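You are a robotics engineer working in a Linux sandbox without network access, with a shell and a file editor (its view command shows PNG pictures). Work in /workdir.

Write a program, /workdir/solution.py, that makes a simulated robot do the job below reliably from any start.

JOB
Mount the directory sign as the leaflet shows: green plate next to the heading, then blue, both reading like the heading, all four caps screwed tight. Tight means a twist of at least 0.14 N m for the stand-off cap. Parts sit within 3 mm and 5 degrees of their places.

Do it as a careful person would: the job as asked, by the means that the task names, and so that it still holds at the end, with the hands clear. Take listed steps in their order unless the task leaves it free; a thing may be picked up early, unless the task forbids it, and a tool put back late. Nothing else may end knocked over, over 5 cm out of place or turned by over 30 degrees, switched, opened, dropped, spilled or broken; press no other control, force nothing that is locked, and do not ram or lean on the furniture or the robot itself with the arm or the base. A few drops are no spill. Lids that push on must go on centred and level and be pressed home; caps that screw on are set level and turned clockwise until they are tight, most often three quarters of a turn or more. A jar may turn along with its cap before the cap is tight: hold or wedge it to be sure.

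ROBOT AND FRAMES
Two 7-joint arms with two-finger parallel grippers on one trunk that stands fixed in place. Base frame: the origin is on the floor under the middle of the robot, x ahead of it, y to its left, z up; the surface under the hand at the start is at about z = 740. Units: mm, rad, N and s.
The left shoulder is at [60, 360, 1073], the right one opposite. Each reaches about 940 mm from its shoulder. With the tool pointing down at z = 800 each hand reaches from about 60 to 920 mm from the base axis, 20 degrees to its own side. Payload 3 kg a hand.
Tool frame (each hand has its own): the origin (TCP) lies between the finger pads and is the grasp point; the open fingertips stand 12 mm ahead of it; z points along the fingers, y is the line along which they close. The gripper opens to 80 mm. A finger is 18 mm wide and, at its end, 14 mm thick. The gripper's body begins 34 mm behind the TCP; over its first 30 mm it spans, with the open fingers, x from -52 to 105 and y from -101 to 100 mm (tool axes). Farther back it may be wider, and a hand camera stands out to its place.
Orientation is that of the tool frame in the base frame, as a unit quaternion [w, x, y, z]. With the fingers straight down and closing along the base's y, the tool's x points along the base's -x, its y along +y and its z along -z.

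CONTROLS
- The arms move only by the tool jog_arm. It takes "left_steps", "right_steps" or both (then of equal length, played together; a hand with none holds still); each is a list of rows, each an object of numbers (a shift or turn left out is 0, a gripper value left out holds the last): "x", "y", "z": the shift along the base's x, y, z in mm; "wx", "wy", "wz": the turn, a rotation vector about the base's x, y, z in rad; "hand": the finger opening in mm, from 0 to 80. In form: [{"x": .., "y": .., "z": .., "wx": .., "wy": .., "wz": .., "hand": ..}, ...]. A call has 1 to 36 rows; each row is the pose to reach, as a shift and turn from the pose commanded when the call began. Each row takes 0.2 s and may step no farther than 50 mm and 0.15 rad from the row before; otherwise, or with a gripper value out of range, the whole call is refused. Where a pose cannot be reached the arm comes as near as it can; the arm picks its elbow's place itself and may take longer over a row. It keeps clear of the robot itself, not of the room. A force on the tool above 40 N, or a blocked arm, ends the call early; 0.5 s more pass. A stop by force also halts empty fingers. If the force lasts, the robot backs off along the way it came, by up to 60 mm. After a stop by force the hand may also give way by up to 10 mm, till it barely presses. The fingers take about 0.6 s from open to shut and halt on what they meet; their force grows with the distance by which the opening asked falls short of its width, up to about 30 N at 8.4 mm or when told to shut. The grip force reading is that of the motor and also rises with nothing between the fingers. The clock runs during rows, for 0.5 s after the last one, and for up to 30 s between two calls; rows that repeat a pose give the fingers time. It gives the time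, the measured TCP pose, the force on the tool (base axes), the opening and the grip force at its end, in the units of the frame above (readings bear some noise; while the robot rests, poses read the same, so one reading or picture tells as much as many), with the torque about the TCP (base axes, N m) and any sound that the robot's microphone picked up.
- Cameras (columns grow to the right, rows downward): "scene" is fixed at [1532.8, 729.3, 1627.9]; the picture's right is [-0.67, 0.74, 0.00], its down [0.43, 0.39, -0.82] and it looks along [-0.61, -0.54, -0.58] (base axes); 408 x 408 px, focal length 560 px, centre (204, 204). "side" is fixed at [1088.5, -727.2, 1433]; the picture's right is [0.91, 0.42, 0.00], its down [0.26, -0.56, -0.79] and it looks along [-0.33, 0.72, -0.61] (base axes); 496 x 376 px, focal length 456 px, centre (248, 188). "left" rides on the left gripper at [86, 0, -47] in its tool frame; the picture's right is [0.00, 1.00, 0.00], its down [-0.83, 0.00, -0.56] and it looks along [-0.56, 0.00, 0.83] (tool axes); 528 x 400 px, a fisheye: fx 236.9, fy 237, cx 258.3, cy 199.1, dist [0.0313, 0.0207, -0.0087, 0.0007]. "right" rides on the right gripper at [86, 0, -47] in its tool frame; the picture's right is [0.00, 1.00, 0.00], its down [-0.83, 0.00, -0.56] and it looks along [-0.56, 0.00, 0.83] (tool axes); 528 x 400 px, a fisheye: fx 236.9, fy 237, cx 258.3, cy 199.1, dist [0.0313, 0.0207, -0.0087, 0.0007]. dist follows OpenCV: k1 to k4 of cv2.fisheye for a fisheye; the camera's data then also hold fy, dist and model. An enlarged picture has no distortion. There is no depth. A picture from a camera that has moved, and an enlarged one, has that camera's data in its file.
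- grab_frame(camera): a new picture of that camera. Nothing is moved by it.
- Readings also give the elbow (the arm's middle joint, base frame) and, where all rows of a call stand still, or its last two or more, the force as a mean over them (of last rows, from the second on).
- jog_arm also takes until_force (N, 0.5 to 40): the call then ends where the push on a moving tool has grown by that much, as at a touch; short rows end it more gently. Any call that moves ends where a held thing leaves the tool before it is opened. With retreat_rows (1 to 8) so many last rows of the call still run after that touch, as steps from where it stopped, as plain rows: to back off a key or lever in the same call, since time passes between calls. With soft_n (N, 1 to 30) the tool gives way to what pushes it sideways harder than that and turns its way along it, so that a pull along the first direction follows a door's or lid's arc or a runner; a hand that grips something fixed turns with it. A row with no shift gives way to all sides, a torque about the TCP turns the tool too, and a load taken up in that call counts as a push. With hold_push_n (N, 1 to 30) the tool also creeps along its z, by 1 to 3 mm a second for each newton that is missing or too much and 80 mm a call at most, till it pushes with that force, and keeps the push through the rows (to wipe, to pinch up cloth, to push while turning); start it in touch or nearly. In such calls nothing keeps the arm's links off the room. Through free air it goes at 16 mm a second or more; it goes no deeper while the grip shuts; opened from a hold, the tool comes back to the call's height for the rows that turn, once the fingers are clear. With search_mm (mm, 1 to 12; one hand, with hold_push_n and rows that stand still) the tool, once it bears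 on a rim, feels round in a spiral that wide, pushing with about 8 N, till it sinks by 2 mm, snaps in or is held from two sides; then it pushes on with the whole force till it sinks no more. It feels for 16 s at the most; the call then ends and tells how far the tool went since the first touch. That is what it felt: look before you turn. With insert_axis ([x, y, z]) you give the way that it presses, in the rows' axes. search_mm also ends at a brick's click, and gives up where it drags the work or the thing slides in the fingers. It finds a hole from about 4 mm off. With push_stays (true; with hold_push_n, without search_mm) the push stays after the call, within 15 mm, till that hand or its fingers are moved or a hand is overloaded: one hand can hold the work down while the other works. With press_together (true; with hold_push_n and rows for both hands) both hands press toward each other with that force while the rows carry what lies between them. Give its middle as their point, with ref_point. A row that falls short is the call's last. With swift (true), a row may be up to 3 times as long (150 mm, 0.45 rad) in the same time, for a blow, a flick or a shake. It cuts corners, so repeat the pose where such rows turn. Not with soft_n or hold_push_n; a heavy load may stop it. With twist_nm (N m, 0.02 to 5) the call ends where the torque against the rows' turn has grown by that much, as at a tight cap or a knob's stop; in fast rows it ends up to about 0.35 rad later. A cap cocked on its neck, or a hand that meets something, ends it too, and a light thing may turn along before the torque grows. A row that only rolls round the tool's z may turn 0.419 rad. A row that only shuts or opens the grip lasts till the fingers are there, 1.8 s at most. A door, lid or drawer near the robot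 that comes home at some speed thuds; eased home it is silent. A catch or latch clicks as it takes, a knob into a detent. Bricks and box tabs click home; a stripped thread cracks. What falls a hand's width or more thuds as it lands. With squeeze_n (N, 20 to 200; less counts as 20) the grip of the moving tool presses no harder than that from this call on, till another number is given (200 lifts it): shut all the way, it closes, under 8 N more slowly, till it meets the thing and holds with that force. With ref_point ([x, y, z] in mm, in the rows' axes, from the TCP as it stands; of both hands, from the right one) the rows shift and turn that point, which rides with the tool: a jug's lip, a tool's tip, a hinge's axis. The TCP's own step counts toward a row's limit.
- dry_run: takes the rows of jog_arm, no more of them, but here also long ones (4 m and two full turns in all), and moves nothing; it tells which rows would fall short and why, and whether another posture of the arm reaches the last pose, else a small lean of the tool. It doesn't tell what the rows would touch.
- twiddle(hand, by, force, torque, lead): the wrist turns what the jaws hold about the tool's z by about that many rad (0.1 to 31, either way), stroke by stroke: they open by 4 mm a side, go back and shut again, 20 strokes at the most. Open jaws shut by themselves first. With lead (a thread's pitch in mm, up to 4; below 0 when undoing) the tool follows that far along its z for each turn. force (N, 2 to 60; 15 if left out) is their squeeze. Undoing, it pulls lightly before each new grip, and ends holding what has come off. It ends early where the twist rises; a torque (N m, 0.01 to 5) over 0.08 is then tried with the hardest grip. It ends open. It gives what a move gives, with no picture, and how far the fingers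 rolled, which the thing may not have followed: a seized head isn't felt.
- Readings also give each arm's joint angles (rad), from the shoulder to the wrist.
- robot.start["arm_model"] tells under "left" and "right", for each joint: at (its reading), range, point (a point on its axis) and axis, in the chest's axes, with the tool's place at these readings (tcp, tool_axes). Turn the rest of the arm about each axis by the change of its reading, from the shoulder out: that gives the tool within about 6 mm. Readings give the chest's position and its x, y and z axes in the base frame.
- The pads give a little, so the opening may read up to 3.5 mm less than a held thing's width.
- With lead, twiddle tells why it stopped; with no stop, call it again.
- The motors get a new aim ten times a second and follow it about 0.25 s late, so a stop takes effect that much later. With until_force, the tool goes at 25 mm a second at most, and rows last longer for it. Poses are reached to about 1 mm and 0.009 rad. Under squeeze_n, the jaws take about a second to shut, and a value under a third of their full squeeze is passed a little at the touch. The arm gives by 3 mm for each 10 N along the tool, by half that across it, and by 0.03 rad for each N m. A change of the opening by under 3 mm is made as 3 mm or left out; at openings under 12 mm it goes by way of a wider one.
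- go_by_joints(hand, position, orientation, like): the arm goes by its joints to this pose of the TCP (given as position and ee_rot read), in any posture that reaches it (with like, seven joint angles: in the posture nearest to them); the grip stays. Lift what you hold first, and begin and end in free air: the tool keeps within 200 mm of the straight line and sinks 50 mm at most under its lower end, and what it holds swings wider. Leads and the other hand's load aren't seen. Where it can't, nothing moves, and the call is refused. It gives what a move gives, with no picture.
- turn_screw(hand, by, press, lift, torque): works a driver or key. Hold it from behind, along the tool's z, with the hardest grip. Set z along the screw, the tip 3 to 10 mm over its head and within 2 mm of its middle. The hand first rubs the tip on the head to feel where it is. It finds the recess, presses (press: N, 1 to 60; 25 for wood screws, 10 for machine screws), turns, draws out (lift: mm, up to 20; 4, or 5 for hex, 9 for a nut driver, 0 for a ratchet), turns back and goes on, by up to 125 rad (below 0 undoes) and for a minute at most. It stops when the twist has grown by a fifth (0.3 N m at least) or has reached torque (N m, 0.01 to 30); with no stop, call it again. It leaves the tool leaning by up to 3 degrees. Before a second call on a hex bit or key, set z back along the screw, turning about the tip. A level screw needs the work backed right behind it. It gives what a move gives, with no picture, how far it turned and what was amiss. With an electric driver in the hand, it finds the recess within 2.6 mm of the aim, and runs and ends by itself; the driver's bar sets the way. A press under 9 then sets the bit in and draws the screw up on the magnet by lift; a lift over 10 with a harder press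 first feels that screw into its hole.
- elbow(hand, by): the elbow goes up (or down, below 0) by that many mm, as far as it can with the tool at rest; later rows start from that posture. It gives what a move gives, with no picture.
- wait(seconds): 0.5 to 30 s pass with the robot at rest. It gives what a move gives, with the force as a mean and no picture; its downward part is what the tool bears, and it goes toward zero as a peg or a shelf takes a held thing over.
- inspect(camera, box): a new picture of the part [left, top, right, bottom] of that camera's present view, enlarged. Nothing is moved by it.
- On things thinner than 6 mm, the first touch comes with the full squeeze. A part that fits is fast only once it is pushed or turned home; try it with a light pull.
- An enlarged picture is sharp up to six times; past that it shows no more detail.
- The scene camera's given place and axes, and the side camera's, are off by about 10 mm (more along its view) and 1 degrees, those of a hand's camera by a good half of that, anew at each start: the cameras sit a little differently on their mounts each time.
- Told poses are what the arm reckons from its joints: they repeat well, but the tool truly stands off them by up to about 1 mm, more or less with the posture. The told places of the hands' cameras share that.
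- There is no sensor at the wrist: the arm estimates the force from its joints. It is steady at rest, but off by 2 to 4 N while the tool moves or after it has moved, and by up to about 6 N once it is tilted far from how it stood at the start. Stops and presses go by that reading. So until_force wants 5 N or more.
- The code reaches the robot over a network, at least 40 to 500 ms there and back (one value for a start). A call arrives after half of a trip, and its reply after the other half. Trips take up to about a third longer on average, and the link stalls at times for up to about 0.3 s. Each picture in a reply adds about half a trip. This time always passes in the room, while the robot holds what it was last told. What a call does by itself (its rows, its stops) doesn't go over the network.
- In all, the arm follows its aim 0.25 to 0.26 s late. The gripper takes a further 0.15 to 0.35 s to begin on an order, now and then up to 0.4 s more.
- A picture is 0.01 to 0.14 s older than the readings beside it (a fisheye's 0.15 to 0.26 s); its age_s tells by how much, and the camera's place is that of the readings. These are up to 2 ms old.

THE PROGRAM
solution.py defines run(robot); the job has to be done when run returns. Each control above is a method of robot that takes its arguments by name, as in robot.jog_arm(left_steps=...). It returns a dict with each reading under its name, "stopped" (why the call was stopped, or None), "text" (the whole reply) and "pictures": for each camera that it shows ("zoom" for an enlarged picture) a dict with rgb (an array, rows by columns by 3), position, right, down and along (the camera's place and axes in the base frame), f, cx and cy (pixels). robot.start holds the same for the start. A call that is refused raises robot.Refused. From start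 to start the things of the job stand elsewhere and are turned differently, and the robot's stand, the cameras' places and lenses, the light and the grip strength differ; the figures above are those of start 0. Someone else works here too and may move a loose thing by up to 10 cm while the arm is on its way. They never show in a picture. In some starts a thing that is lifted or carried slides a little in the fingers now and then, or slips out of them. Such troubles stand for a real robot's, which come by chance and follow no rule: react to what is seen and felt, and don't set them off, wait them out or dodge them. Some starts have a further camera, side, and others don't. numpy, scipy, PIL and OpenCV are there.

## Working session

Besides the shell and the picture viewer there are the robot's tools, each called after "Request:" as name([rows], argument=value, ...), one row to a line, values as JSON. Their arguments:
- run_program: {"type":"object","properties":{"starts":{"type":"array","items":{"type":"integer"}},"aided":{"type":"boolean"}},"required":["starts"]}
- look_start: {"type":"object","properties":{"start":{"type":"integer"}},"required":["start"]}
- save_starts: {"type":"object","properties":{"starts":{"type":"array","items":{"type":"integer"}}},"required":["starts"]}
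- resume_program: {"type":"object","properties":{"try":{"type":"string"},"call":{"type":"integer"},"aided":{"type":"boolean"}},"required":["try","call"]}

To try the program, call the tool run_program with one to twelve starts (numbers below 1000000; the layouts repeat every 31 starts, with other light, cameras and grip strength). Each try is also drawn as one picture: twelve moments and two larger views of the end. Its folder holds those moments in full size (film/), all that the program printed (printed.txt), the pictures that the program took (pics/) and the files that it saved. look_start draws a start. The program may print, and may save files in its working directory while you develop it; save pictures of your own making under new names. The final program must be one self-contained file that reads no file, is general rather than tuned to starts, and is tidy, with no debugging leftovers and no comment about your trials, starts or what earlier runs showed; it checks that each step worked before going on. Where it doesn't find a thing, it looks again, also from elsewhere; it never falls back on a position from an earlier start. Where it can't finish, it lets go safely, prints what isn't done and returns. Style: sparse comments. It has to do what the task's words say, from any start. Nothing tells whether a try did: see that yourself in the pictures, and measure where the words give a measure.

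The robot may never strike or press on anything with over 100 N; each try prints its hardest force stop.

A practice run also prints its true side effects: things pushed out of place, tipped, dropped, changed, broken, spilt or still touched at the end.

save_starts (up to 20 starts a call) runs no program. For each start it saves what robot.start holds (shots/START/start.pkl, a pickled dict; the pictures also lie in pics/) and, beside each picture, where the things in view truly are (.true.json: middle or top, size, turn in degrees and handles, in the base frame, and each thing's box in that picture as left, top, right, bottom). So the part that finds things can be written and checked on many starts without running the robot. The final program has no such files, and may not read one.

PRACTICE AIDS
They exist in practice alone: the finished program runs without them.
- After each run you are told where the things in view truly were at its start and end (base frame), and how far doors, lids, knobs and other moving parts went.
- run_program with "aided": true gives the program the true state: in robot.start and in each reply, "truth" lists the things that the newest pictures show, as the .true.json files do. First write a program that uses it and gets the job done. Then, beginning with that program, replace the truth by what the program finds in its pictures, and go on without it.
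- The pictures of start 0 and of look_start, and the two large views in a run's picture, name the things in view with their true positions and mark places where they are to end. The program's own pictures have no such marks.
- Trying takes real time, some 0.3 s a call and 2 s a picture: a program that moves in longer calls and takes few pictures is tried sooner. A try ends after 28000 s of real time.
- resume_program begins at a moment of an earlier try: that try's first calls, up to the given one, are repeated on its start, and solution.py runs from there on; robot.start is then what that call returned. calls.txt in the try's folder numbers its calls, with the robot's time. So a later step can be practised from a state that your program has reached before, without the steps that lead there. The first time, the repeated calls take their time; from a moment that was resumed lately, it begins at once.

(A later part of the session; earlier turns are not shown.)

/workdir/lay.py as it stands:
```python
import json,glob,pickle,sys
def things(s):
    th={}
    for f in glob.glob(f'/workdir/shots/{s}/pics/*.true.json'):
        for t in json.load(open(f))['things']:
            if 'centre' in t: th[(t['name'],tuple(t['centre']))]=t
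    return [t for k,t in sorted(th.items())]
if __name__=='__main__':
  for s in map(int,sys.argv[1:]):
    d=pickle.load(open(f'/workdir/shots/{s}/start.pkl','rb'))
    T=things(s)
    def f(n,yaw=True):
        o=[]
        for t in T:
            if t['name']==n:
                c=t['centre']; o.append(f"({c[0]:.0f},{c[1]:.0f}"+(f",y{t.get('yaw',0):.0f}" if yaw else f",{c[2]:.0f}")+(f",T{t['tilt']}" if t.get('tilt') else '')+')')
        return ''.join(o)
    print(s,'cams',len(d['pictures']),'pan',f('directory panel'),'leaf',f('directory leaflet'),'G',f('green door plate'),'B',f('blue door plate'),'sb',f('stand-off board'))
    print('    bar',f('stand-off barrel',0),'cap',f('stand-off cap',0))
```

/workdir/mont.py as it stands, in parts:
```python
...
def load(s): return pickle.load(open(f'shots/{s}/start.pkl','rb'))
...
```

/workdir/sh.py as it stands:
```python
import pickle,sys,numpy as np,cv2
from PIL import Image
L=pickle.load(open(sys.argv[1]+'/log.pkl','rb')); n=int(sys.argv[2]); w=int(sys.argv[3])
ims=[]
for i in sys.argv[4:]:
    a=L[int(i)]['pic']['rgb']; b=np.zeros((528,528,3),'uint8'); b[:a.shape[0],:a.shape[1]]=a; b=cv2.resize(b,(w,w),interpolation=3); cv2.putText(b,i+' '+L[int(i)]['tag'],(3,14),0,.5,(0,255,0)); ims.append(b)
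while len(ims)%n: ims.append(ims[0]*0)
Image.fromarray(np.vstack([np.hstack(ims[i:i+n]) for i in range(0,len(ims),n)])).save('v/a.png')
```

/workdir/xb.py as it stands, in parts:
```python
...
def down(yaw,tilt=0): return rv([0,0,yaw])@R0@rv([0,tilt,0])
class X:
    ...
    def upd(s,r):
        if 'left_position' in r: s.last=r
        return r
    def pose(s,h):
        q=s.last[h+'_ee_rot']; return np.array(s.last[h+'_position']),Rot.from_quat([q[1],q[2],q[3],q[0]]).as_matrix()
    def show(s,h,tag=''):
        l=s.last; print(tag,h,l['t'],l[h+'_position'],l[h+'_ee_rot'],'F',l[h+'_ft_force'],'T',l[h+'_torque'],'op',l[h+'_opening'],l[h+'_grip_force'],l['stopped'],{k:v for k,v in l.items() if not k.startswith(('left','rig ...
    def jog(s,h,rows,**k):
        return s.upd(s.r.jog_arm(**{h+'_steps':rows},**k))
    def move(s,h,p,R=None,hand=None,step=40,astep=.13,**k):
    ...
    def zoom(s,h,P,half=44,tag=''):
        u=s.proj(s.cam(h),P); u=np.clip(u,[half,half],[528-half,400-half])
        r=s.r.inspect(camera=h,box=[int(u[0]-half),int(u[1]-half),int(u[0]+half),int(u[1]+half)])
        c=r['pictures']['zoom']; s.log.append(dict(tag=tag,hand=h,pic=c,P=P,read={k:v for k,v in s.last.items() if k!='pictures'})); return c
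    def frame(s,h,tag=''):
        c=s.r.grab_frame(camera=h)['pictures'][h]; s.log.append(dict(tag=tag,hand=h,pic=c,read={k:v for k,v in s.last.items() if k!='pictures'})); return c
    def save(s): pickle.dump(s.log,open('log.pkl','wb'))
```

View /workdir/v/a.png

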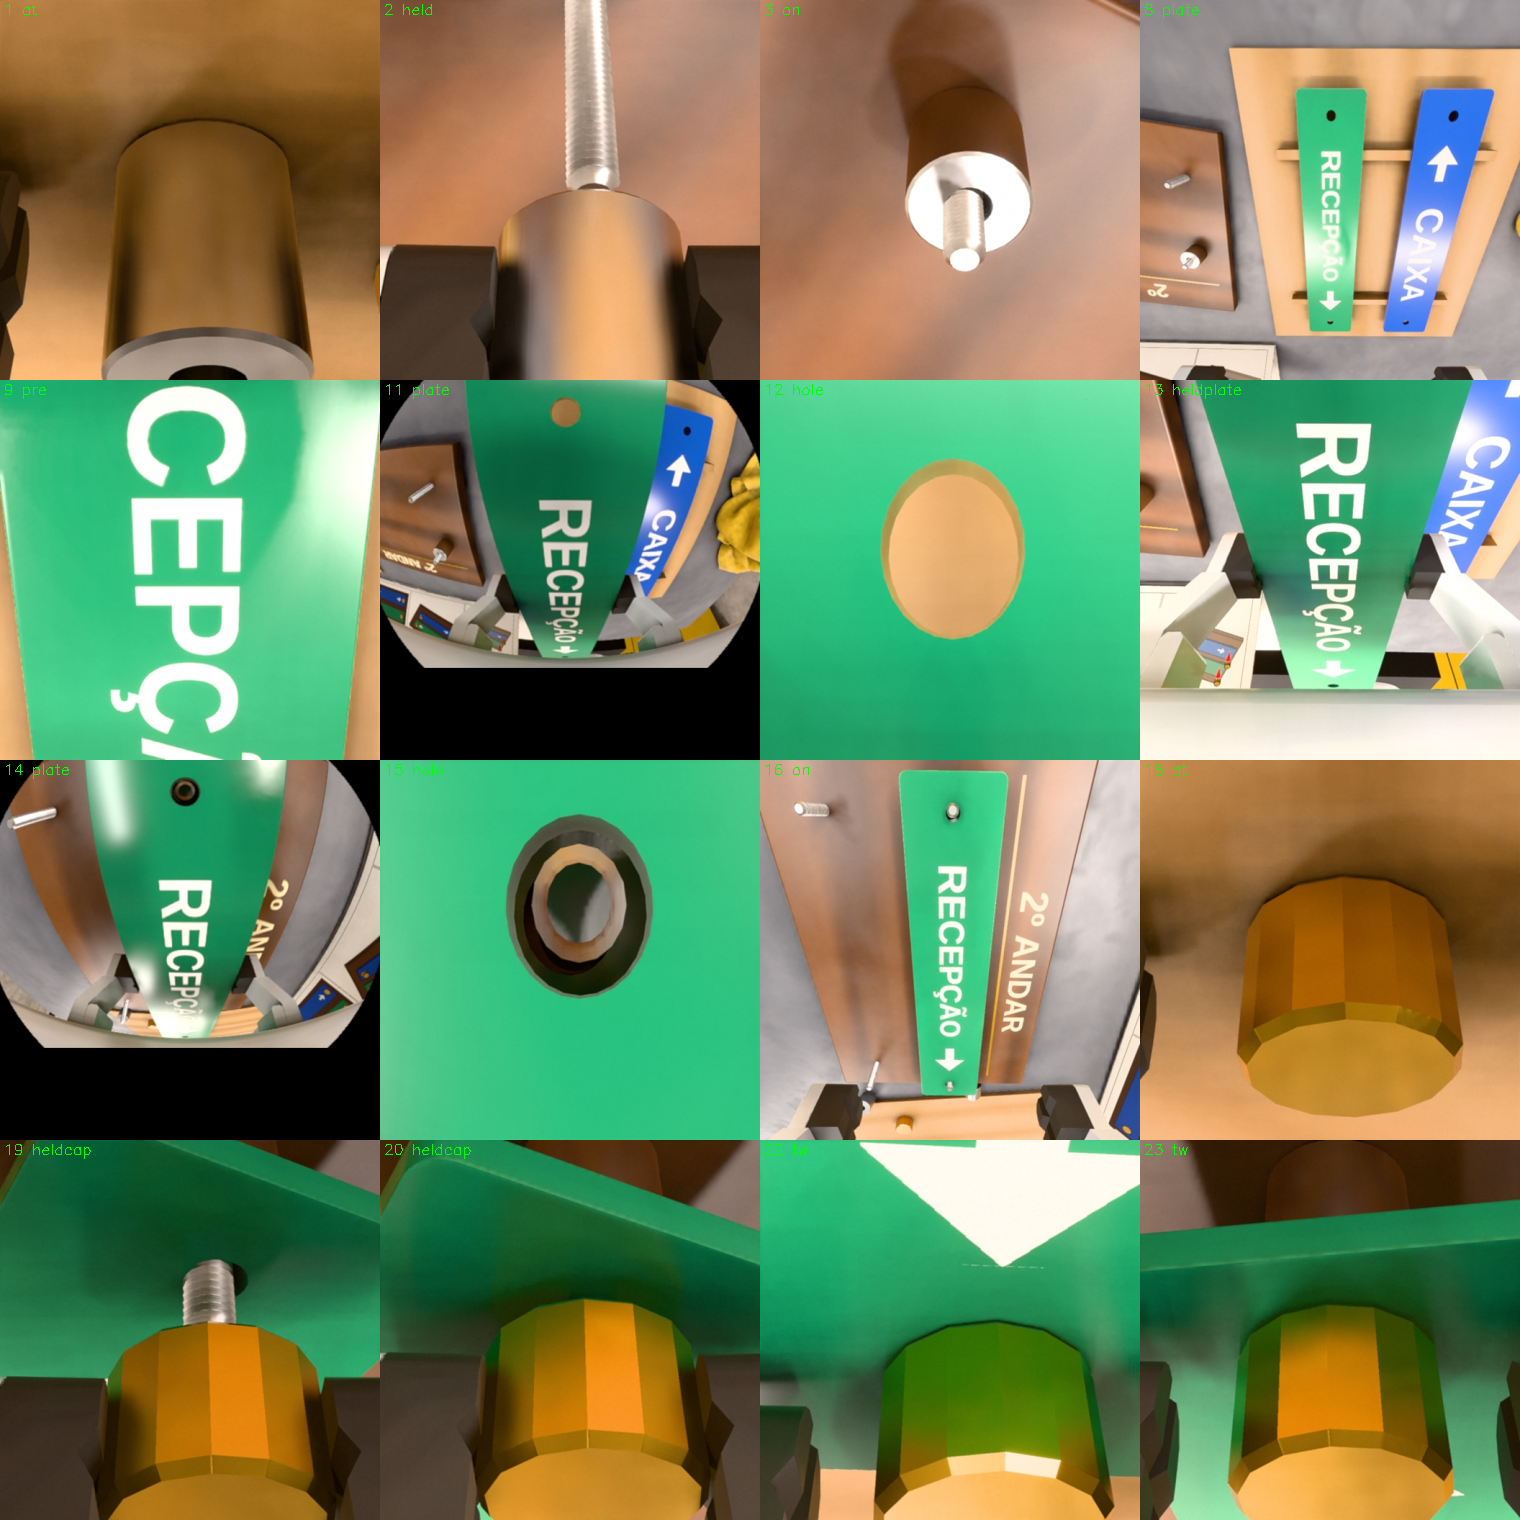

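```bash
cd /workdir; python3 - <<'E'
from lay import things
import numpy as np, pickle
SL=np.array([60,360.]);SR=np.array([60,-360.])
for s in range(31):
    T=things(s); d=pickle.load(open(f'shots/{s}/start.pkl','rb'))
    p=[t for t in T if t['name']=='directory panel'][0]; a=np.radians(p['yaw']); u=np.array([np.cos(a),np.sin(a)]); v=np.array([-u[1],u[0]]); C=np.array(p['centre'][:2])
    S=[C+i*108*u+j*v for i in(-1,1) for j in(18,-58)]
    G=np.array([t for t in T if t['name']=='green door plate'][0]['centre'][:2])
    sp,pl=(SL,SR) if G[1]<0 else (SR,SL)
    n=lambda a:int(np.linalg.norm(a))
    parts=[t for t in T if t['name'] in('stand-off cap','stand-off barrel')]
    print(s,'A' if G[1]<0 else 'B',C,p['yaw'],'studs own',[n(q-sp) for q in S],'best',max(min(n(q-sp),n(q-pl)) for q in S),'plates',[n(C+j*v-pl) for j in(18,-58)],'far parts',[n(np.array(t['centre'][:2])-sp) for t in parts if n(np.array(t['centre'][:2])-sp)>790], d['arm_model']['left']['point'][0] if s<2 else '')
E
```

```text
0 A [662. -22.] 85.0 studs own [753, 817, 653, 725] best 725 plates [675, 739] far parts [799, 814] [60.0, 360.0, 0.0]
1 B [632.  -9.] -92.0 studs own [750, 693, 634, 566] best 648 plates [696, 631] far parts [] [60.0, 360.0, 0.0]
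2 A [673. -14.] 95.0 studs own [773, 830, 644, 711] best 722 plates [687, 757] far parts [818, 878] 
3 B [619.  92.] -4.0 studs own [657, 601, 812, 767] best 741 plates [613, 643] far parts [] 
4 A [725.  29.] 85.0 studs own [773, 840, 692, 767] best 767 plates [755, 818] far parts [794, 796] 
5 A [675. -11.] 18.0 studs own [637, 701, 780, 833] best 805 plates [710, 697] far parts [824] 
6 A [724.  61.] 10.0 studs own [630, 680, 810, 850] best 850 plates [793, 766] far parts [] 
7 A [634.  84.] 81.0 studs own [659, 728, 596, 672] best 696 plates [713, 766] far parts [] 
8 B [551.  67.] -92.0 studs own [740, 692, 597, 536] best 597 plates [587, 521] far parts [] 
9 A [739. -46.] 163.0 studs own [900, 885, 691, 673] best 867 plates [736, 787] far parts [813] 
10 A [755. -71.] -15.0 studs own [709, 736, 917, 938] best 850 plates [763, 718] far parts [828] 
11 B [552. 116.] 172.0 studs own [743, 798, 608, 674] best 657 plates [555, 533] far parts [] 
12 A [ 747. -105.] -9.0 studs own [724, 762, 921, 952] best 836 plates [741, 706] far parts [825] 
13 A [ 778. -110.] 93.0 studs own [912, 970, 783, 849] best 849 plates [743, 816] far parts [819, 882] 
14 B [592.  76.] 19.0 studs own [595, 566, 795, 774] best 720 plates [590, 646] far parts [] 
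15 A [679. -94.] 90.0 studs own [822, 879, 693, 760] best 760 plates [657, 727] far parts [827] 
16 B [597.  44.] 171.0 studs own [739, 789, 587, 649] best 730 plates [629, 604] far parts [] 
17 A [ 676. -128.] -81.0 studs own [723, 667, 879, 834] best 705 plates [675, 601] far parts [810] 
18 B [652.  70.] 105.0 studs own [682, 756, 761, 828] best 756 plates [645, 703] far parts [] 
19 B [596. 106.] -174.0 studs own [792, 832, 613, 664] best 695 plates [602, 565] far parts [] 
20 A [679.  21.] 85.0 studs own [740, 805, 652, 725] best 725 plates [712, 774] far parts [861] 
21 B [595.  44.] 4.0 studs own [594, 548, 771, 737] best 737 plates [611, 656] far parts [805] 
22 A [799.  78.] -86.0 studs own [769, 696, 857, 793] best 833 plates [875, 807] far parts [795, 847] 
23 A [680. -29.] 0.0 studs own [632, 679, 817, 854] best 807 plates [711, 677] far parts [] 
24 A [799. -70.] 23.0 studs own [779, 845, 910, 967] best 905 plates [793, 797] far parts [838] 
25 A [707.  -4.] -169.0 studs own [838, 795, 676, 623] best 837 plates [733, 758] far parts [792, 855] 
26 A [ 736. -106.] 159.0 studs own [930, 916, 721, 703] best 841 plates [710, 761] far parts [839] 
27 A [732. -26.] 0.0 studs own [673, 717, 862, 897] best 855 plates [758, 726] far parts [808, 857] 
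28 A [681.  61.] -157.0 studs own [777, 726, 638, 575] best 777 plates [746, 763] far parts [] 
29 A [671. -24.] 97.0 studs own [781, 836, 643, 708] best 721 plates [680, 751] far parts [] 
30 B [568.  84.] 85.0 studs own [587, 647, 745, 793] best 647 plates [561, 631] far parts [] 
```

```bash
cd /workdir; cat > e3.py <<'E'
def run(robot):
    x=X(robot)
    try: go(x,robot)
    finally: x.save()
def go(x,robot):
    Z=np.array([0,0,1.])
    def tr(n): return [(t['centre'],t['yaw'],t['tilt']) for t in x.last['truth'] if t['name']==n]
    def exact(h,p,R,tol=.5):
        for i in range(4):
            x.move(h,p,R)
            if np.abs(x.pose(h)[0]-p).max()<tol: break
    C,a,_=tr('directory panel')[0]; C=np.array(C)*[1,1,0]; a=np.radians(a); u=np.array([np.cos(a),np.sin(a),0]); v=np.array([-u[1],u[0],0])
    if C[0]>790:
        h='right'; x.move('left',[560,450,1100]); S=C-108*u-58*v
        x.move(h,S+1050*Z,down(0),hand=30); x.move(h,S+830*Z); exact(h,S+775*Z,down(0)); x.jog(h,[{'hand':0}]); x.show(h,'grip'); x.zoom(h,S+775*Z,100,'g')
        p=S+775*Z; yaw=0
        for d,dy in(([-40,0,0],0),([-40,0,0],0),([0,30,0],0),([0,-30,0],0),([0,0,0],.2),([0,0,0],-.2),([-50,-20,0],-.3),([0,0,0],-.3)):
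            p=p+d; yaw+=dy; x.move(h,p,down(yaw),step=8,astep=.04); x.show(h,'drag'); x.zoom(h,p+[60,0,-20],130,'d'); print(d,dy,tr('directory panel'))
        x.jog(h,[{'hand':30}]*2); x.move(h,p+100*Z)
        return
    h='left'; x.move('right',[560,-450,1100])
    bs=tr('stand-off barrel'); print(bs)
    b=[b for b in bs if b[2]>80][0]; P=np.array(b[0])
    x.move(h,[P[0]+60,P[1],1050],down(0)); x.move(h,[P[0]+60,P[1],880],down(0)); x.zoom(h,P,44,'ly')
    for t in(.3,.6):
        x.move(h,[620,300,880],down(0,t),hand=20);  x.show(h); x.frame(h,'tilt')
    x.move(h,[620,300,880],down(0,0))
    x.zoom(h,[620,300+20,880],50,'finger')
    for cam in('scene','side'):
        c=robot.start['pictures'][cam]; q=np.array([c['right'],c['down'],c['along']])@(np.array([620,300,930])-c['position']); q=c['f']*q[:2]/q[2]+[c['cx'],c['cy']]
        W=c['rgb'].shape; q=np.clip(q,50,[W[1]-50,W[0]-50])
        for yaw in(0,.9,2.4-3.14,-2.4):
            x.move(h,[620,300,880],down(yaw,0),hand=60)
            x.log.append(dict(tag=cam,read=x.last,pic=robot.inspect(camera=cam,box=[int(q[0]-50),int(q[1]-50),int(q[0]+50),int(q[1]+50)])['pictures']['zoom']))
E
cat xb.py e3.py > solution.py
```

```text
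(no output)
```

Request:
run_program(starts=[24,0], aided=true)

```text
start 24: the program ran to its end; ended at 32 s after 26 calls; force stops 0; side effects: none; picture: runs/006_start24/film.png
truly, at the start (base frame, mm): directory panel middle [799.0, -70.0, 764.0], turned 23.0 degrees; stand-off barrel middle [603.0, 265.0, 756.0], turned -53.0 degrees; stand-off barrel middle [599.0, 170.0, 756.0], turned 25.0 degrees; stand-off barrel middle [658.0, 120.0, 756.0], turned 177.0 degrees; stand-off barrel middle [740.0, 299.0, 756.0], turned 120.0 degrees; green door plate middle [700.0, -327.0, 760.0], turned 180.0 degrees; blue door plate middle [700.0, -423.0, 760.0], turned 180.0 degrees; stand-off cap middle [882.0, 193.0, 747.0], turned -96.0 degrees; stand-off cap middle [786.0, 184.0, 753.0], turned -8.0 degrees; stand-off cap middle [758.0, 135.0, 753.0], turned 35.0 degrees; stand-off cap middle [718.0, 240.0, 753.0], turned -109.0 degrees; directory leaflet middle [440.0, -70.0, 873.0], turned 90.0 degrees; stand-off board middle [700.0, 235.0, 743.0], turned 90.0 degrees; plate board middle [700.0, -375.0, 749.0], turned 90.0 degrees
truly, at the end (base frame, mm): directory panel middle [693.0, -114.0, 764.0], turned 8.0 degrees; stand-off barrel middle [603.0, 265.0, 756.0], turned -53.0 degrees; stand-off barrel middle [599.0, 170.0, 756.0], turned 25.0 degrees; stand-off barrel middle [658.0, 120.0, 756.0], turned 177.0 degrees; stand-off barrel middle [740.0, 299.0, 756.0], turned 120.0 degrees; green door plate middle [700.0, -327.0, 760.0], turned 180.0 degrees; blue door plate middle [700.0, -423.0, 760.0], turned 180.0 degrees; stand-off cap middle [882.0, 193.0, 747.0], turned -96.0 degrees; stand-off cap middle [786.0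, 184.0, 753.0], turned -8.0 degrees; stand-off cap middle [758.0, 135.0, 753.0], turned 35.0 degrees; stand-off cap middle [718.0, 240.0, 753.0], turned -109.0 degrees; directory leaflet middle [440.0, -70.0, 873.0], turned 90.0 degrees; plate board middle [700.0, -375.0, 749.0], turned 90.0 degrees; stand-off board middle [700.0, 235.0, 743.0], turned 90.0 degrees
grip right 10.2 [722.0, -165.6, 775.2] [-0.001, 0.0, 1.0, 0.003] F [-0.5, 2.1, 0.3] T [-0.3, -0.08, 0.0] op 5.4 38.2 None {}
drag right 13.0 [682.2, -166.4, 775.2] [0.002, -0.001, 1.0, 0.0] F [-1.6, -0.2, 0.3] T [-0.11, -0.03, 0.02] op 5.4 38.3 None {}
[-40, 0, 0] 0 [([769.0, -79.0, 765.0], 17.0, 0)]
drag right 15.0 [642.6, -164.6, 775.0] [0.003, 0.001, 1.0, 0.0] F [0.3, 2.0, -1.0] T [0.01, -0.13, -0.03] op 5.4 37.8 None {}
[-40, 0, 0] 0 [([737.0, -86.0, 765.0], 12.0, 0)]
drag right 17.1 [641.3, -136.1, 774.9] [-0.003, 0.002, 1.0, 0.0] F [-2.0, -1.4, 0.0] T [-0.1, -0.02, -0.15] op 5.4 38.3 None {}
[0, 30, 0] 0 [([741.0, -64.0, 764.0], 8.0, 0)]
drag right 19.0 [642.6, -165.4, 775.0] [-0.001, -0.004, 1.0, 0.0] F [-0.6, 1.4, 0.1] T [-0.2, -0.01, 0.04] op 5.4 37.8 None {}
[0, -30, 0] 0 [([736.0, -85.0, 765.0], 13.0, 0)]
drag right 21.1 [642.7, -165.7, 775.0] [-0.001, -0.096, 0.995, 0.0] F [-0.7, 0.4, 0.3] T [0.02, 0.07, -0.14] op 5.8 37.8 None {}
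[0, 0, 0] 0.2 [([736.0, -85.0, 765.0], 13.0, 0)]
drag right 23.1 [642.1, -165.6, 775.0] [0.002, -0.002, 1.0, 0.0] F [0.7, 1.5, -0.4] T [0.09, -0.01, 0.04] op 5.4 37.9 None {}
[0, 0, 0] -0.2 [([736.0, -85.0, 764.0], 13.0, 0)]
drag right 25.8 [591.8, -185.6, 775.4] [-0.003, 0.149, 0.989, 0.001] F [-0.4, 1.5, -0.6] T [-0.11, -0.27, -0.11] op 5.8 38.1 None {}
[-50, -20, 0] -0.3 [([693.0, -114.0, 765.0], 8.0, 0)]
drag right 29.1 [593.1, -185.7, 775.7] [0.0, 0.295, 0.956, -0.002] F [1.9, -0.5, 2.4] T [0.36, 0.07, -0.04] op 5.4 38.3 None {}
[0, 0, 0] -0.3 [([693.0, -114.0, 764.0], 8.0, 0)]

start 0: the program ran to its end; ended at 36 s after 26 calls; force stops 0; side effects: none; picture: runs/006_start0/film.png
truly, at the start (base frame, mm): directory panel middle [662.0, -22.0, 764.0], turned 85.0 degrees; stand-off barrel middle [524.0, 340.0, 756.0], turned 65.0 degrees; stand-off barrel middle [632.0, 139.0, 749.0], turned -5.0 degrees; stand-off barrel middle [662.0, 267.0, 756.0], turned -81.0 degrees; stand-off barrel middle [763.0, 151.0, 753.0], turned -177.0 degrees; green door plate middle [654.0, -270.0, 760.0], turned -178.0 degrees; blue door plate middle [658.0, -366.0, 760.0], turned -178.0 degrees; stand-off cap middle [858.0, 197.0, 747.0], turned 45.0 degrees; stand-off cap middle [854.0, 269.0, 747.0], turned -27.0 degrees; stand-off cap middle [724.0, 200.0, 753.0], turned -8.0 degrees; stand-off cap middle [698.0, 286.0, 753.0], turned 91.0 degrees; stand-off board middle [653.0, 285.0, 743.0], turned 91.0 degrees; directory leaflet middle [381.0, 14.0, 873.0], turned 91.0 degrees; plate board middle [656.0, -318.0, 749.0], turned 92.0 degrees
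truly, at the end (base frame, mm): directory panel middle [662.0, -22.0, 764.0], turned 85.0 degrees; stand-off barrel middle [524.0, 340.0, 756.0], turned 65.0 degrees; stand-off barrel middle [632.0, 139.0, 749.0], turned -5.0 degrees; stand-off barrel middle [662.0, 267.0, 756.0], turned -81.0 degrees; stand-off barrel middle [763.0, 151.0, 753.0], turned -177.0 degrees; green door plate middle [654.0, -270.0, 760.0], turned -178.0 degrees; blue door plate middle [658.0, -366.0, 760.0], turned -178.0 degrees; stand-off cap middle [858.0, 197.0, 747.0], turned 45.0 degrees; stand-off cap middle [854.0, 269.0, 747.0], turned -27.0 degrees; stand-off cap middle [724.0, 200.0, 753.0], turned -8.0 degrees; stand-off cap middle [698.0, 286.0, 753.0], turned 91.0 degrees; stand-off board middle [653.0, 285.0, 743.0], turned 91.0 degrees; printed yellow t-shirt middle [679.0, -563.0, 772.0], its own corners (two of the hem, then the upper outer ends) [[675.0, -484.0, 741.0], [683.0, -556.0, 741.0], [581.0, -612.0, 741.0], [756.0, -508.0, 741.0]], the middle of its top edge [657.0, -647.0, 745.0], 20% lying open; directory leaflet middle [381.0, 14.0, 873.0], turned 91.0 degrees; plate board middle [656.0, -318.0, 749.0], turned 92.0 degrees
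[([524.0, 340.0, 756.0], 65.0, 0), ([632.0, 139.0, 749.0], -5.0, 90), ([662.0, 267.0, 756.0], -81.0, 0), ([763.0, 151.0, 753.0], -177.0, 21)]
 left 7.5 [619.9, 300.6, 880.6] [-0.149, 0.0, 0.989, -0.002] F [-0.6, -0.9, -0.1] T [0.11, -0.1, 0.0] op 20.2 0.1 None {}
 left 9.0 [619.6, 299.3, 879.8] [-0.293, -0.001, 0.956, 0.003] F [-0.6, -0.3, -0.2] T [0.05, -0.2, 0.14] op 20.2 0.1 None {}
```

```bash
cd /workdir; ls runs; cut -c1-200 runs/*start24/printed.txt
```

```text
003_start0
004_start0
005_start0
006_start0
006_start24
grip right 10.2 [722.0, -165.6, 775.2] [-0.001, 0.0, 1.0, 0.003] F [-0.5, 2.1, 0.3] T [-0.3, -0.08, 0.0] op 5.4 38.2 None {}
drag right 13.0 [682.2, -166.4, 775.2] [0.002, -0.001, 1.0, 0.0] F [-1.6, -0.2, 0.3] T [-0.11, -0.03, 0.02] op 5.4 38.3 None {}
[-40, 0, 0] 0 [([769.0, -79.0, 765.0], 17.0, 0)]
drag right 15.0 [642.6, -164.6, 775.0] [0.003, 0.001, 1.0, 0.0] F [0.3, 2.0, -1.0] T [0.01, -0.13, -0.03] op 5.4 37.8 None {}
[-40, 0, 0] 0 [([737.0, -86.0, 765.0], 12.0, 0)]
drag right 17.1 [641.3, -136.1, 774.9] [-0.003, 0.002, 1.0, 0.0] F [-2.0, -1.4, 0.0] T [-0.1, -0.02, -0.15] op 5.4 38.3 None {}
[0, 30, 0] 0 [([741.0, -64.0, 764.0], 8.0, 0)]
drag right 19.0 [642.6, -165.4, 775.0] [-0.001, -0.004, 1.0, 0.0] F [-0.6, 1.4, 0.1] T [-0.2, -0.01, 0.04] op 5.4 37.8 None {}
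[0, -30, 0] 0 [([736.0, -85.0, 765.0], 13.0, 0)]
drag right 21.1 [642.7, -165.7, 775.0] [-0.001, -0.096, 0.995, 0.0] F [-0.7, 0.4, 0.3] T [0.02, 0.07, -0.14] op 5.8 37.8 None {}
[0, 0, 0] 0.2 [([736.0, -85.0, 765.0], 13.0, 0)]
drag right 23.1 [642.1, -165.6, 775.0] [0.002, -0.002, 1.0, 0.0] F [0.7, 1.5, -0.4] T [0.09, -0.01, 0.04] op 5.4 37.9 None {}
[0, 0, 0] -0.2 [([736.0, -85.0, 764.0], 13.0, 0)]
drag right 25.8 [591.8, -185.6, 775.4] [-0.003, 0.149, 0.989, 0.001] F [-0.4, 1.5, -0.6] T [-0.11, -0.27, -0.11] op 5.8 38.1 None {}
[-50, -20, 0] -0.3 [([693.0, -114.0, 765.0], 8.0, 0)]
drag right 29.1 [593.1, -185.7, 775.7] [0.0, 0.295, 0.956, -0.002] F [1.9, -0.5, 2.4] T [0.36, 0.07, -0.04] op 5.4 38.3 None {}
[0, 0, 0] -0.3 [([693.0, -114.0, 764.0], 8.0, 0)]
```

```bash
cd /workdir; python3 sh.py runs/006_start0 4 380 1 2 3 4 5 6 7 8 9 10 11; grep -n -B3 -m1 twiddle runs/005_start0/calls.txt | cut -c1-150
```

```text
83-83 106.8 s inspect
84-84 109.2 s jog_arm
85-85 109.3 s inspect
86:86 149.3 s twiddle
```

View /workdir/v/a.png

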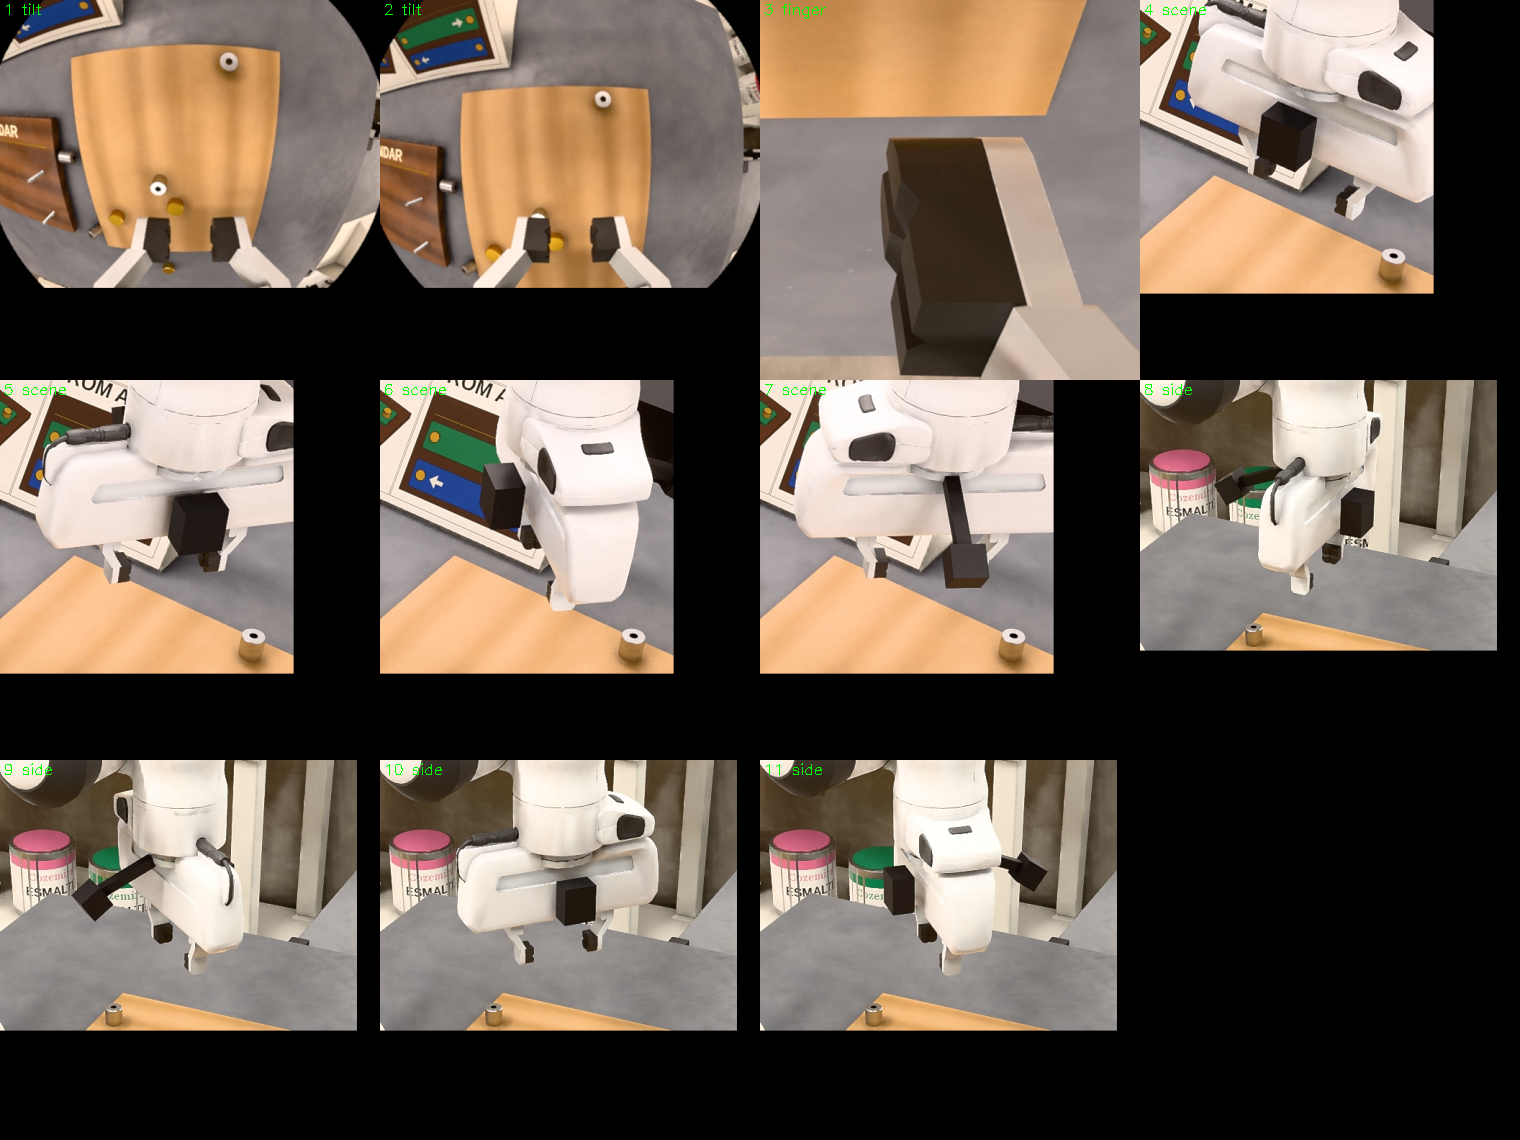

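```bash
cd /workdir; cat > e4.py <<'E'
def run(robot):
    x=X(robot); h='left'; x.upd(robot.wait(seconds=.5))
    K="left joints allow a turn about the tool's z of"
    def tr(n): return [(t['centre'],t['yaw']) for t in x.last['truth'] if t['name']==n]
    def sh(tag):
        l=x.last; R=x.pose(h)[1]; print(tag,l['t'],l['left_position'],'yaw %.2f'%np.arctan2(-R[1,0],-R[0,0]),'F',l['left_ft_force'],'Tz',l['left_torque'][2],l['left_opening'],l['left_grip_force'],l.get(K),(l['stopped'] or '')[:70],tr('stand-off cap')[-1],tr('directory panel'))
    def roll(a,step=.4,dz=0,**k):
        n=int(np.ceil(abs(a)/step)); x.jog(h,[{'wz':-a*i/n,'z':dz*i/n} for i in range(1,n+1)],**k)
    sh('start')
    for s in range(6):
        roll(min(x.last[K][0]-.3,5),dz=-.7,twist_nm=.1); sh('fwd')
        if x.last['stopped']: break
        x.jog(h,[{'hand':32}]); roll(max(x.last[K][1]+.3,-5)); sh('back'); x.jog(h,[{'hand':0}],squeeze_n=20); sh('shut')
    for sq in (20,200):
        x.jog(h,[{'hand':32}]); roll(-1); sh('back'); x.jog(h,[{'hand':0}],squeeze_n=sq); sh('shut')
        for i in range(12): roll(.05); sh('slow')
    x.jog(h,[{'hand':32}]); roll(-.6); sh('back'); x.jog(h,[{'hand':0}],squeeze_n=200); sh('shut')
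    for i in range(10): roll(-.05); sh('undo')
E
cat xb.py e4.py > solution.py
```

```text
(no output)
```

Request:
resume_program(try="005_start0", call=85, aided=true)

```text
start 0: the program crashed; ended at 111 s after 1 calls; force stops 0; side effects: dir cap3 is still touched; picture: runs/007_start0/film.png
truly, at the start (base frame, mm): directory panel middle [662.0, -22.0, 764.0], turned 85.0 degrees; stand-off barrel middle [524.0, 340.0, 756.0], turned 65.0 degrees; stand-off barrel middle [632.0, 139.0, 749.0], turned -5.0 degrees; stand-off barrel middle [662.0, 267.0, 756.0], turned -81.0 degrees; stand-off barrel middle [763.0, 151.0, 753.0], turned -177.0 degrees; green door plate middle [654.0, -270.0, 760.0], turned -178.0 degrees; blue door plate middle [658.0, -366.0, 760.0], turned -178.0 degrees; stand-off cap middle [858.0, 197.0, 747.0], turned 45.0 degrees; stand-off cap middle [854.0, 269.0, 747.0], turned -27.0 degrees; stand-off cap middle [724.0, 200.0, 753.0], turned -8.0 degrees; stand-off cap middle [698.0, 286.0, 753.0], turned 91.0 degrees; stand-off board middle [653.0, 285.0, 743.0], turned 91.0 degrees; directory leaflet middle [381.0, 14.0, 873.0], turned 91.0 degrees; plate board middle [656.0, -318.0, 749.0], turned 92.0 degrees
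truly, at the end (base frame, mm): directory panel middle [662.0, -23.0, 764.0], turned 85.0 degrees; stand-off barrel middle [635.0, -128.0, 767.0], turned 26.0 degrees; stand-off barrel middle [632.0, 139.0, 749.0], turned -5.0 degrees; stand-off barrel middle [655.0, 87.0, 767.0], turned -121.0 degrees; stand-off barrel middle [763.0, 151.0, 753.0], turned -177.0 degrees; green door plate middle [644.0, -20.0, 779.0], turned 84.0 degrees; blue door plate middle [658.0, -366.0, 760.0], turned -178.0 degrees; stand-off cap middle [858.0, 197.0, 747.0], turned 45.0 degrees; stand-off cap middle [854.0, 269.0, 747.0], turned -27.0 degrees; stand-off cap middle [724.0, 200.0, 753.0], turned -8.0 degrees; stand-off cap middle [654.0, 86.0, 792.0], turned 50.0 degrees; stand-off board middle [653.0, 285.0, 743.0], turned 91.0 degrees; plate board middle [656.0, -318.0, 749.0], turned 92.0 degrees; printed yellow t-shirt middle [679.0, -563.0, 772.0], its own corners (two of the hem, then the upper outer ends) [[675.0, -484.0, 741.0], [683.0, -556.0, 741.0], [581.0, -612.0, 741.0], [756.0, -508.0, 741.0]], the middle of its top edge [657.0, -647.0, 745.0], 20% lying open; directory leaflet middle [381.0, 14.0, 873.0], turned 91.0 degrees
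start 110.6 [654.1, 86.2, 799.7] yaw -1.21 F [0.4, 0.8, 1.0] Tz 0.23 21.4 17.3 None  ([654.0, 86.0, 792.0], 50.0) [([662.0, -23.0, 764.0], 85.0)]
Traceback (most recent call last):
  File "solution.py", line 55, in run
    roll(min(x.last[K][0]-.3,5),dz=-.7,twist_nm=.1); sh('fwd')
             ~~~~~~^^^
KeyError: "left joints allow a turn about the tool's z of"
```

```bash
cd /workdir; d=$(ls -d runs/* | tail -1); echo $d; cut -c1-230 $d/printed.txt | sed 's/\.0\b//g' | head -42
```

```text
runs/007_start0
start 110.6 [654.1, 86.2, 799.7] yaw -1.21 F [0.4, 0.8, 1] Tz 0.23 21.4 17.3 None  ([654, 86, 792], 50) [([662, -23, 764], 85)]
Traceback (most recent call last):
  File "solution.py", line 55, in run
    roll(min(x.last[K][0]-.3,5),dz=-.7,twist_nm=.1); sh('fwd')
             ~~~~~~^^^
KeyError: "left joints allow a turn about the tool's z of"
```

```bash
cd /workdir; sed -i 's/x.upd(robot.wait(seconds=.5))/x.jog(h,[{"wz":-.01}])/' e4.py; cat xb.py e4.py > solution.py
```

```text
(no output)
```

Request:
resume_program(try="005_start0", call=85, aided=true)

```text
start 0: the program ran to its end; ended at 161 s after 49 calls; force stops 0; side effects: dir cap3 is still touched; picture: runs/008_start0/film.png
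truly, at the start (base frame, mm): directory panel middle [662.0, -22.0, 764.0], turned 85.0 degrees; stand-off barrel middle [524.0, 340.0, 756.0], turned 65.0 degrees; stand-off barrel middle [632.0, 139.0, 749.0], turned -5.0 degrees; stand-off barrel middle [662.0, 267.0, 756.0], turned -81.0 degrees; stand-off barrel middle [763.0, 151.0, 753.0], turned -177.0 degrees; green door plate middle [654.0, -270.0, 760.0], turned -178.0 degrees; blue door plate middle [658.0, -366.0, 760.0], turned -178.0 degrees; stand-off cap middle [858.0, 197.0, 747.0], turned 45.0 degrees; stand-off cap middle [854.0, 269.0, 747.0], turned -27.0 degrees; stand-off cap middle [724.0, 200.0, 753.0], turned -8.0 degrees; stand-off cap middle [698.0, 286.0, 753.0], turned 91.0 degrees; stand-off board middle [653.0, 285.0, 743.0], turned 91.0 degrees; directory leaflet middle [381.0, 14.0, 873.0], turned 91.0 degrees; plate board middle [656.0, -318.0, 749.0], turned 92.0 degrees
truly, at the end (base frame, mm): directory panel middle [662.0, -23.0, 764.0], turned 85.0 degrees; stand-off barrel middle [635.0, -128.0, 767.0], turned 26.0 degrees; stand-off barrel middle [632.0, 139.0, 749.0], turned -5.0 degrees; stand-off barrel middle [655.0, 87.0, 767.0], turned -121.0 degrees; stand-off barrel middle [763.0, 151.0, 753.0], turned -177.0 degrees; green door plate middle [644.0, -20.0, 779.0], turned 84.0 degrees; blue door plate middle [658.0, -366.0, 760.0], turned -178.0 degrees; stand-off cap middle [858.0, 197.0, 747.0], turned 45.0 degrees; stand-off cap middle [854.0, 269.0, 747.0], turned -27.0 degrees; stand-off cap middle [724.0, 200.0, 753.0], turned -8.0 degrees; stand-off cap middle [654.0, 87.0, 791.0], turned 55.0 degrees; stand-off board middle [653.0, 285.0, 743.0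], turned 91.0 degrees; plate board middle [656.0, -318.0, 749.0], turned 92.0 degrees; printed yellow t-shirt middle [679.0, -563.0, 772.0], its own corners (two of the hem, then the upper outer ends) [[675.0, -484.0, 741.0], [683.0, -556.0, 741.0], [581.0, -612.0, 741.0], [756.0, -508.0, 741.0]], the middle of its top edge [657.0, -647.0, 745.0], 20% lying open; directory leaflet middle [381.0, 14.0, 873.0], turned 91.0 degrees
5.0)]
slow 146.3 [653.7, 86.1, 798.7] yaw -0.74 F [-0.2, -0.4, 0.1] Tz 0.14 20.8 30.1 [3.84, -2.967]  ([654.0, 86.0, 791.0], 35.0) [([662.0, -23.0, 764.0], 85.0)]
slow 147.2 [653.7, 86.1, 798.7] yaw -0.79 F [0.0, -0.6, 0.3] Tz 0.15 20.8 30.3 [3.84, -2.967]  ([654.0, 86.0, 791.0], 32.0) [([662.0, -23.0, 764.0], 85.0)]
slow 148.0 [653.7, 86.1, 798.7] yaw -0.84 F [-0.1, 0.5, 0.9] Tz 0.1 20.8 29.7 [3.84, -2.967]  ([654.0, 86.0, 791.0], 30.0) [([662.0, -23.0, 764.0], 85.0)]
slow 148.9 [654.0, 85.9, 798.7] yaw -0.89 F [0.4, 1.0, 0.9] Tz -0.02 20.8 30.4 [3.665, -2.967]  ([654.0, 86.0, 791.0], 27.0) [([662.0, -23.0, 764.0], 85.0)]
back 150.9 [653.8, 87.1, 798.4] yaw -0.28 F [0.0, 0.7, 0.3] Tz 0.21 31.7 0.1 [4.363, -2.443]  ([654.0, 86.0, 791.0], 26.0) [([662.0, -23.0, 764.0], 85.0)]
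shut 152.2 [653.5, 86.6, 798.5] yaw -0.30 F [0.1, 0.7, 0.0] Tz 0.24 21.1 30.0 [4.363, -2.443]  ([654.0, 87.0, 791.0], 26.0) [([662.0, -23.0, 764.0], 85.0)]
undo 153.0 [653.5, 86.6, 798.5] yaw -0.25 F [0.5, 0.7, -0.1] Tz 0.13 21.1 29.9 [4.363, -2.443]  ([654.0, 87.0, 791.0], 29.0) [([662.0, -23.0, 764.0], 85.0)]
undo 153.9 [653.6, 86.3, 798.6] yaw -0.20 F [0.2, 0.8, 0.6] Tz 0.19 21.1 30.2 [4.363, -2.269]  ([654.0, 87.0, 791.0], 32.0) [([662.0, -23.0, 764.0], 85.0)]
undo 154.7 [653.6, 86.3, 798.7] yaw -0.15 F [-0.2, -0.2, 0.4] Tz 0.08 21.1 30.1 [4.538, -2.269]  ([654.0, 87.0, 791.0], 35.0) [([662.0, -23.0, 764.0], 85.0)]
undo 155.5 [653.6, 86.3, 798.7] yaw -0.09 F [0.1, 0.1, 1.0] Tz 0.07 21.1 30.2 [4.538, -2.269]  ([654.0, 87.0, 791.0], 38.0) [([662.0, -23.0, 764.0], 85.0)]
undo 156.4 [653.6, 86.3, 798.7] yaw -0.05 F [0.3, 0.5, 0.1] Tz 0.19 21.1 30.0 [4.538, -2.269]  ([654.0, 87.0, 791.0], 40.0) [([662.0, -23.0, 764.0], 85.0)]
undo 157.2 [653.6, 86.3, 798.7] yaw 0.01 F [0.7, 0.2, -0.3] Tz -0.02 21.1 29.9 [4.538, -2.094]  ([654.0, 87.0, 791.0], 43.0) [([662.0, -23.0, 764.0], 85.0)]
undo 158.1 [653.6, 86.3, 798.7] yaw 0.05 F [0.8, 0.2, 0.1] Tz 0.07 21.1 30.1 [4.712, -2.094]  ([654.0, 87.0, 791.0], 46.0) [([662.0, -23.0, 764.0], 85.0)]
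undo 158.9 [653.6, 86.2, 798.7] yaw 0.11 F [0.7, 0.5, 0.1] Tz 0.0 21.1 29.6 [4.712, -2.094]  ([654.0, 87.0, 791.0], 49.0) [([662.0, -23.0, 764.0], 85.0)]
undo 159.7 [653.6, 86.2, 798.7] yaw 0.15 F [0.5, 0.5, 0.2] Tz 0.11 21.1 30.1 [4.712, -1.92]  ([654.0, 87.0, 791.0], 52.0) [([662.0, -23.0, 764.0], 85.0)]
undo 160.6 [653.6, 86.2, 798.7] yaw 0.20 F [0.2, 0.2, -0.9] Tz 0.12 21.1 30.2 [4.887, -1.92]  ([654.0, 87.0, 791.0], 55.0) [([662.0, -23.0, 764.0], 85.0)]
```

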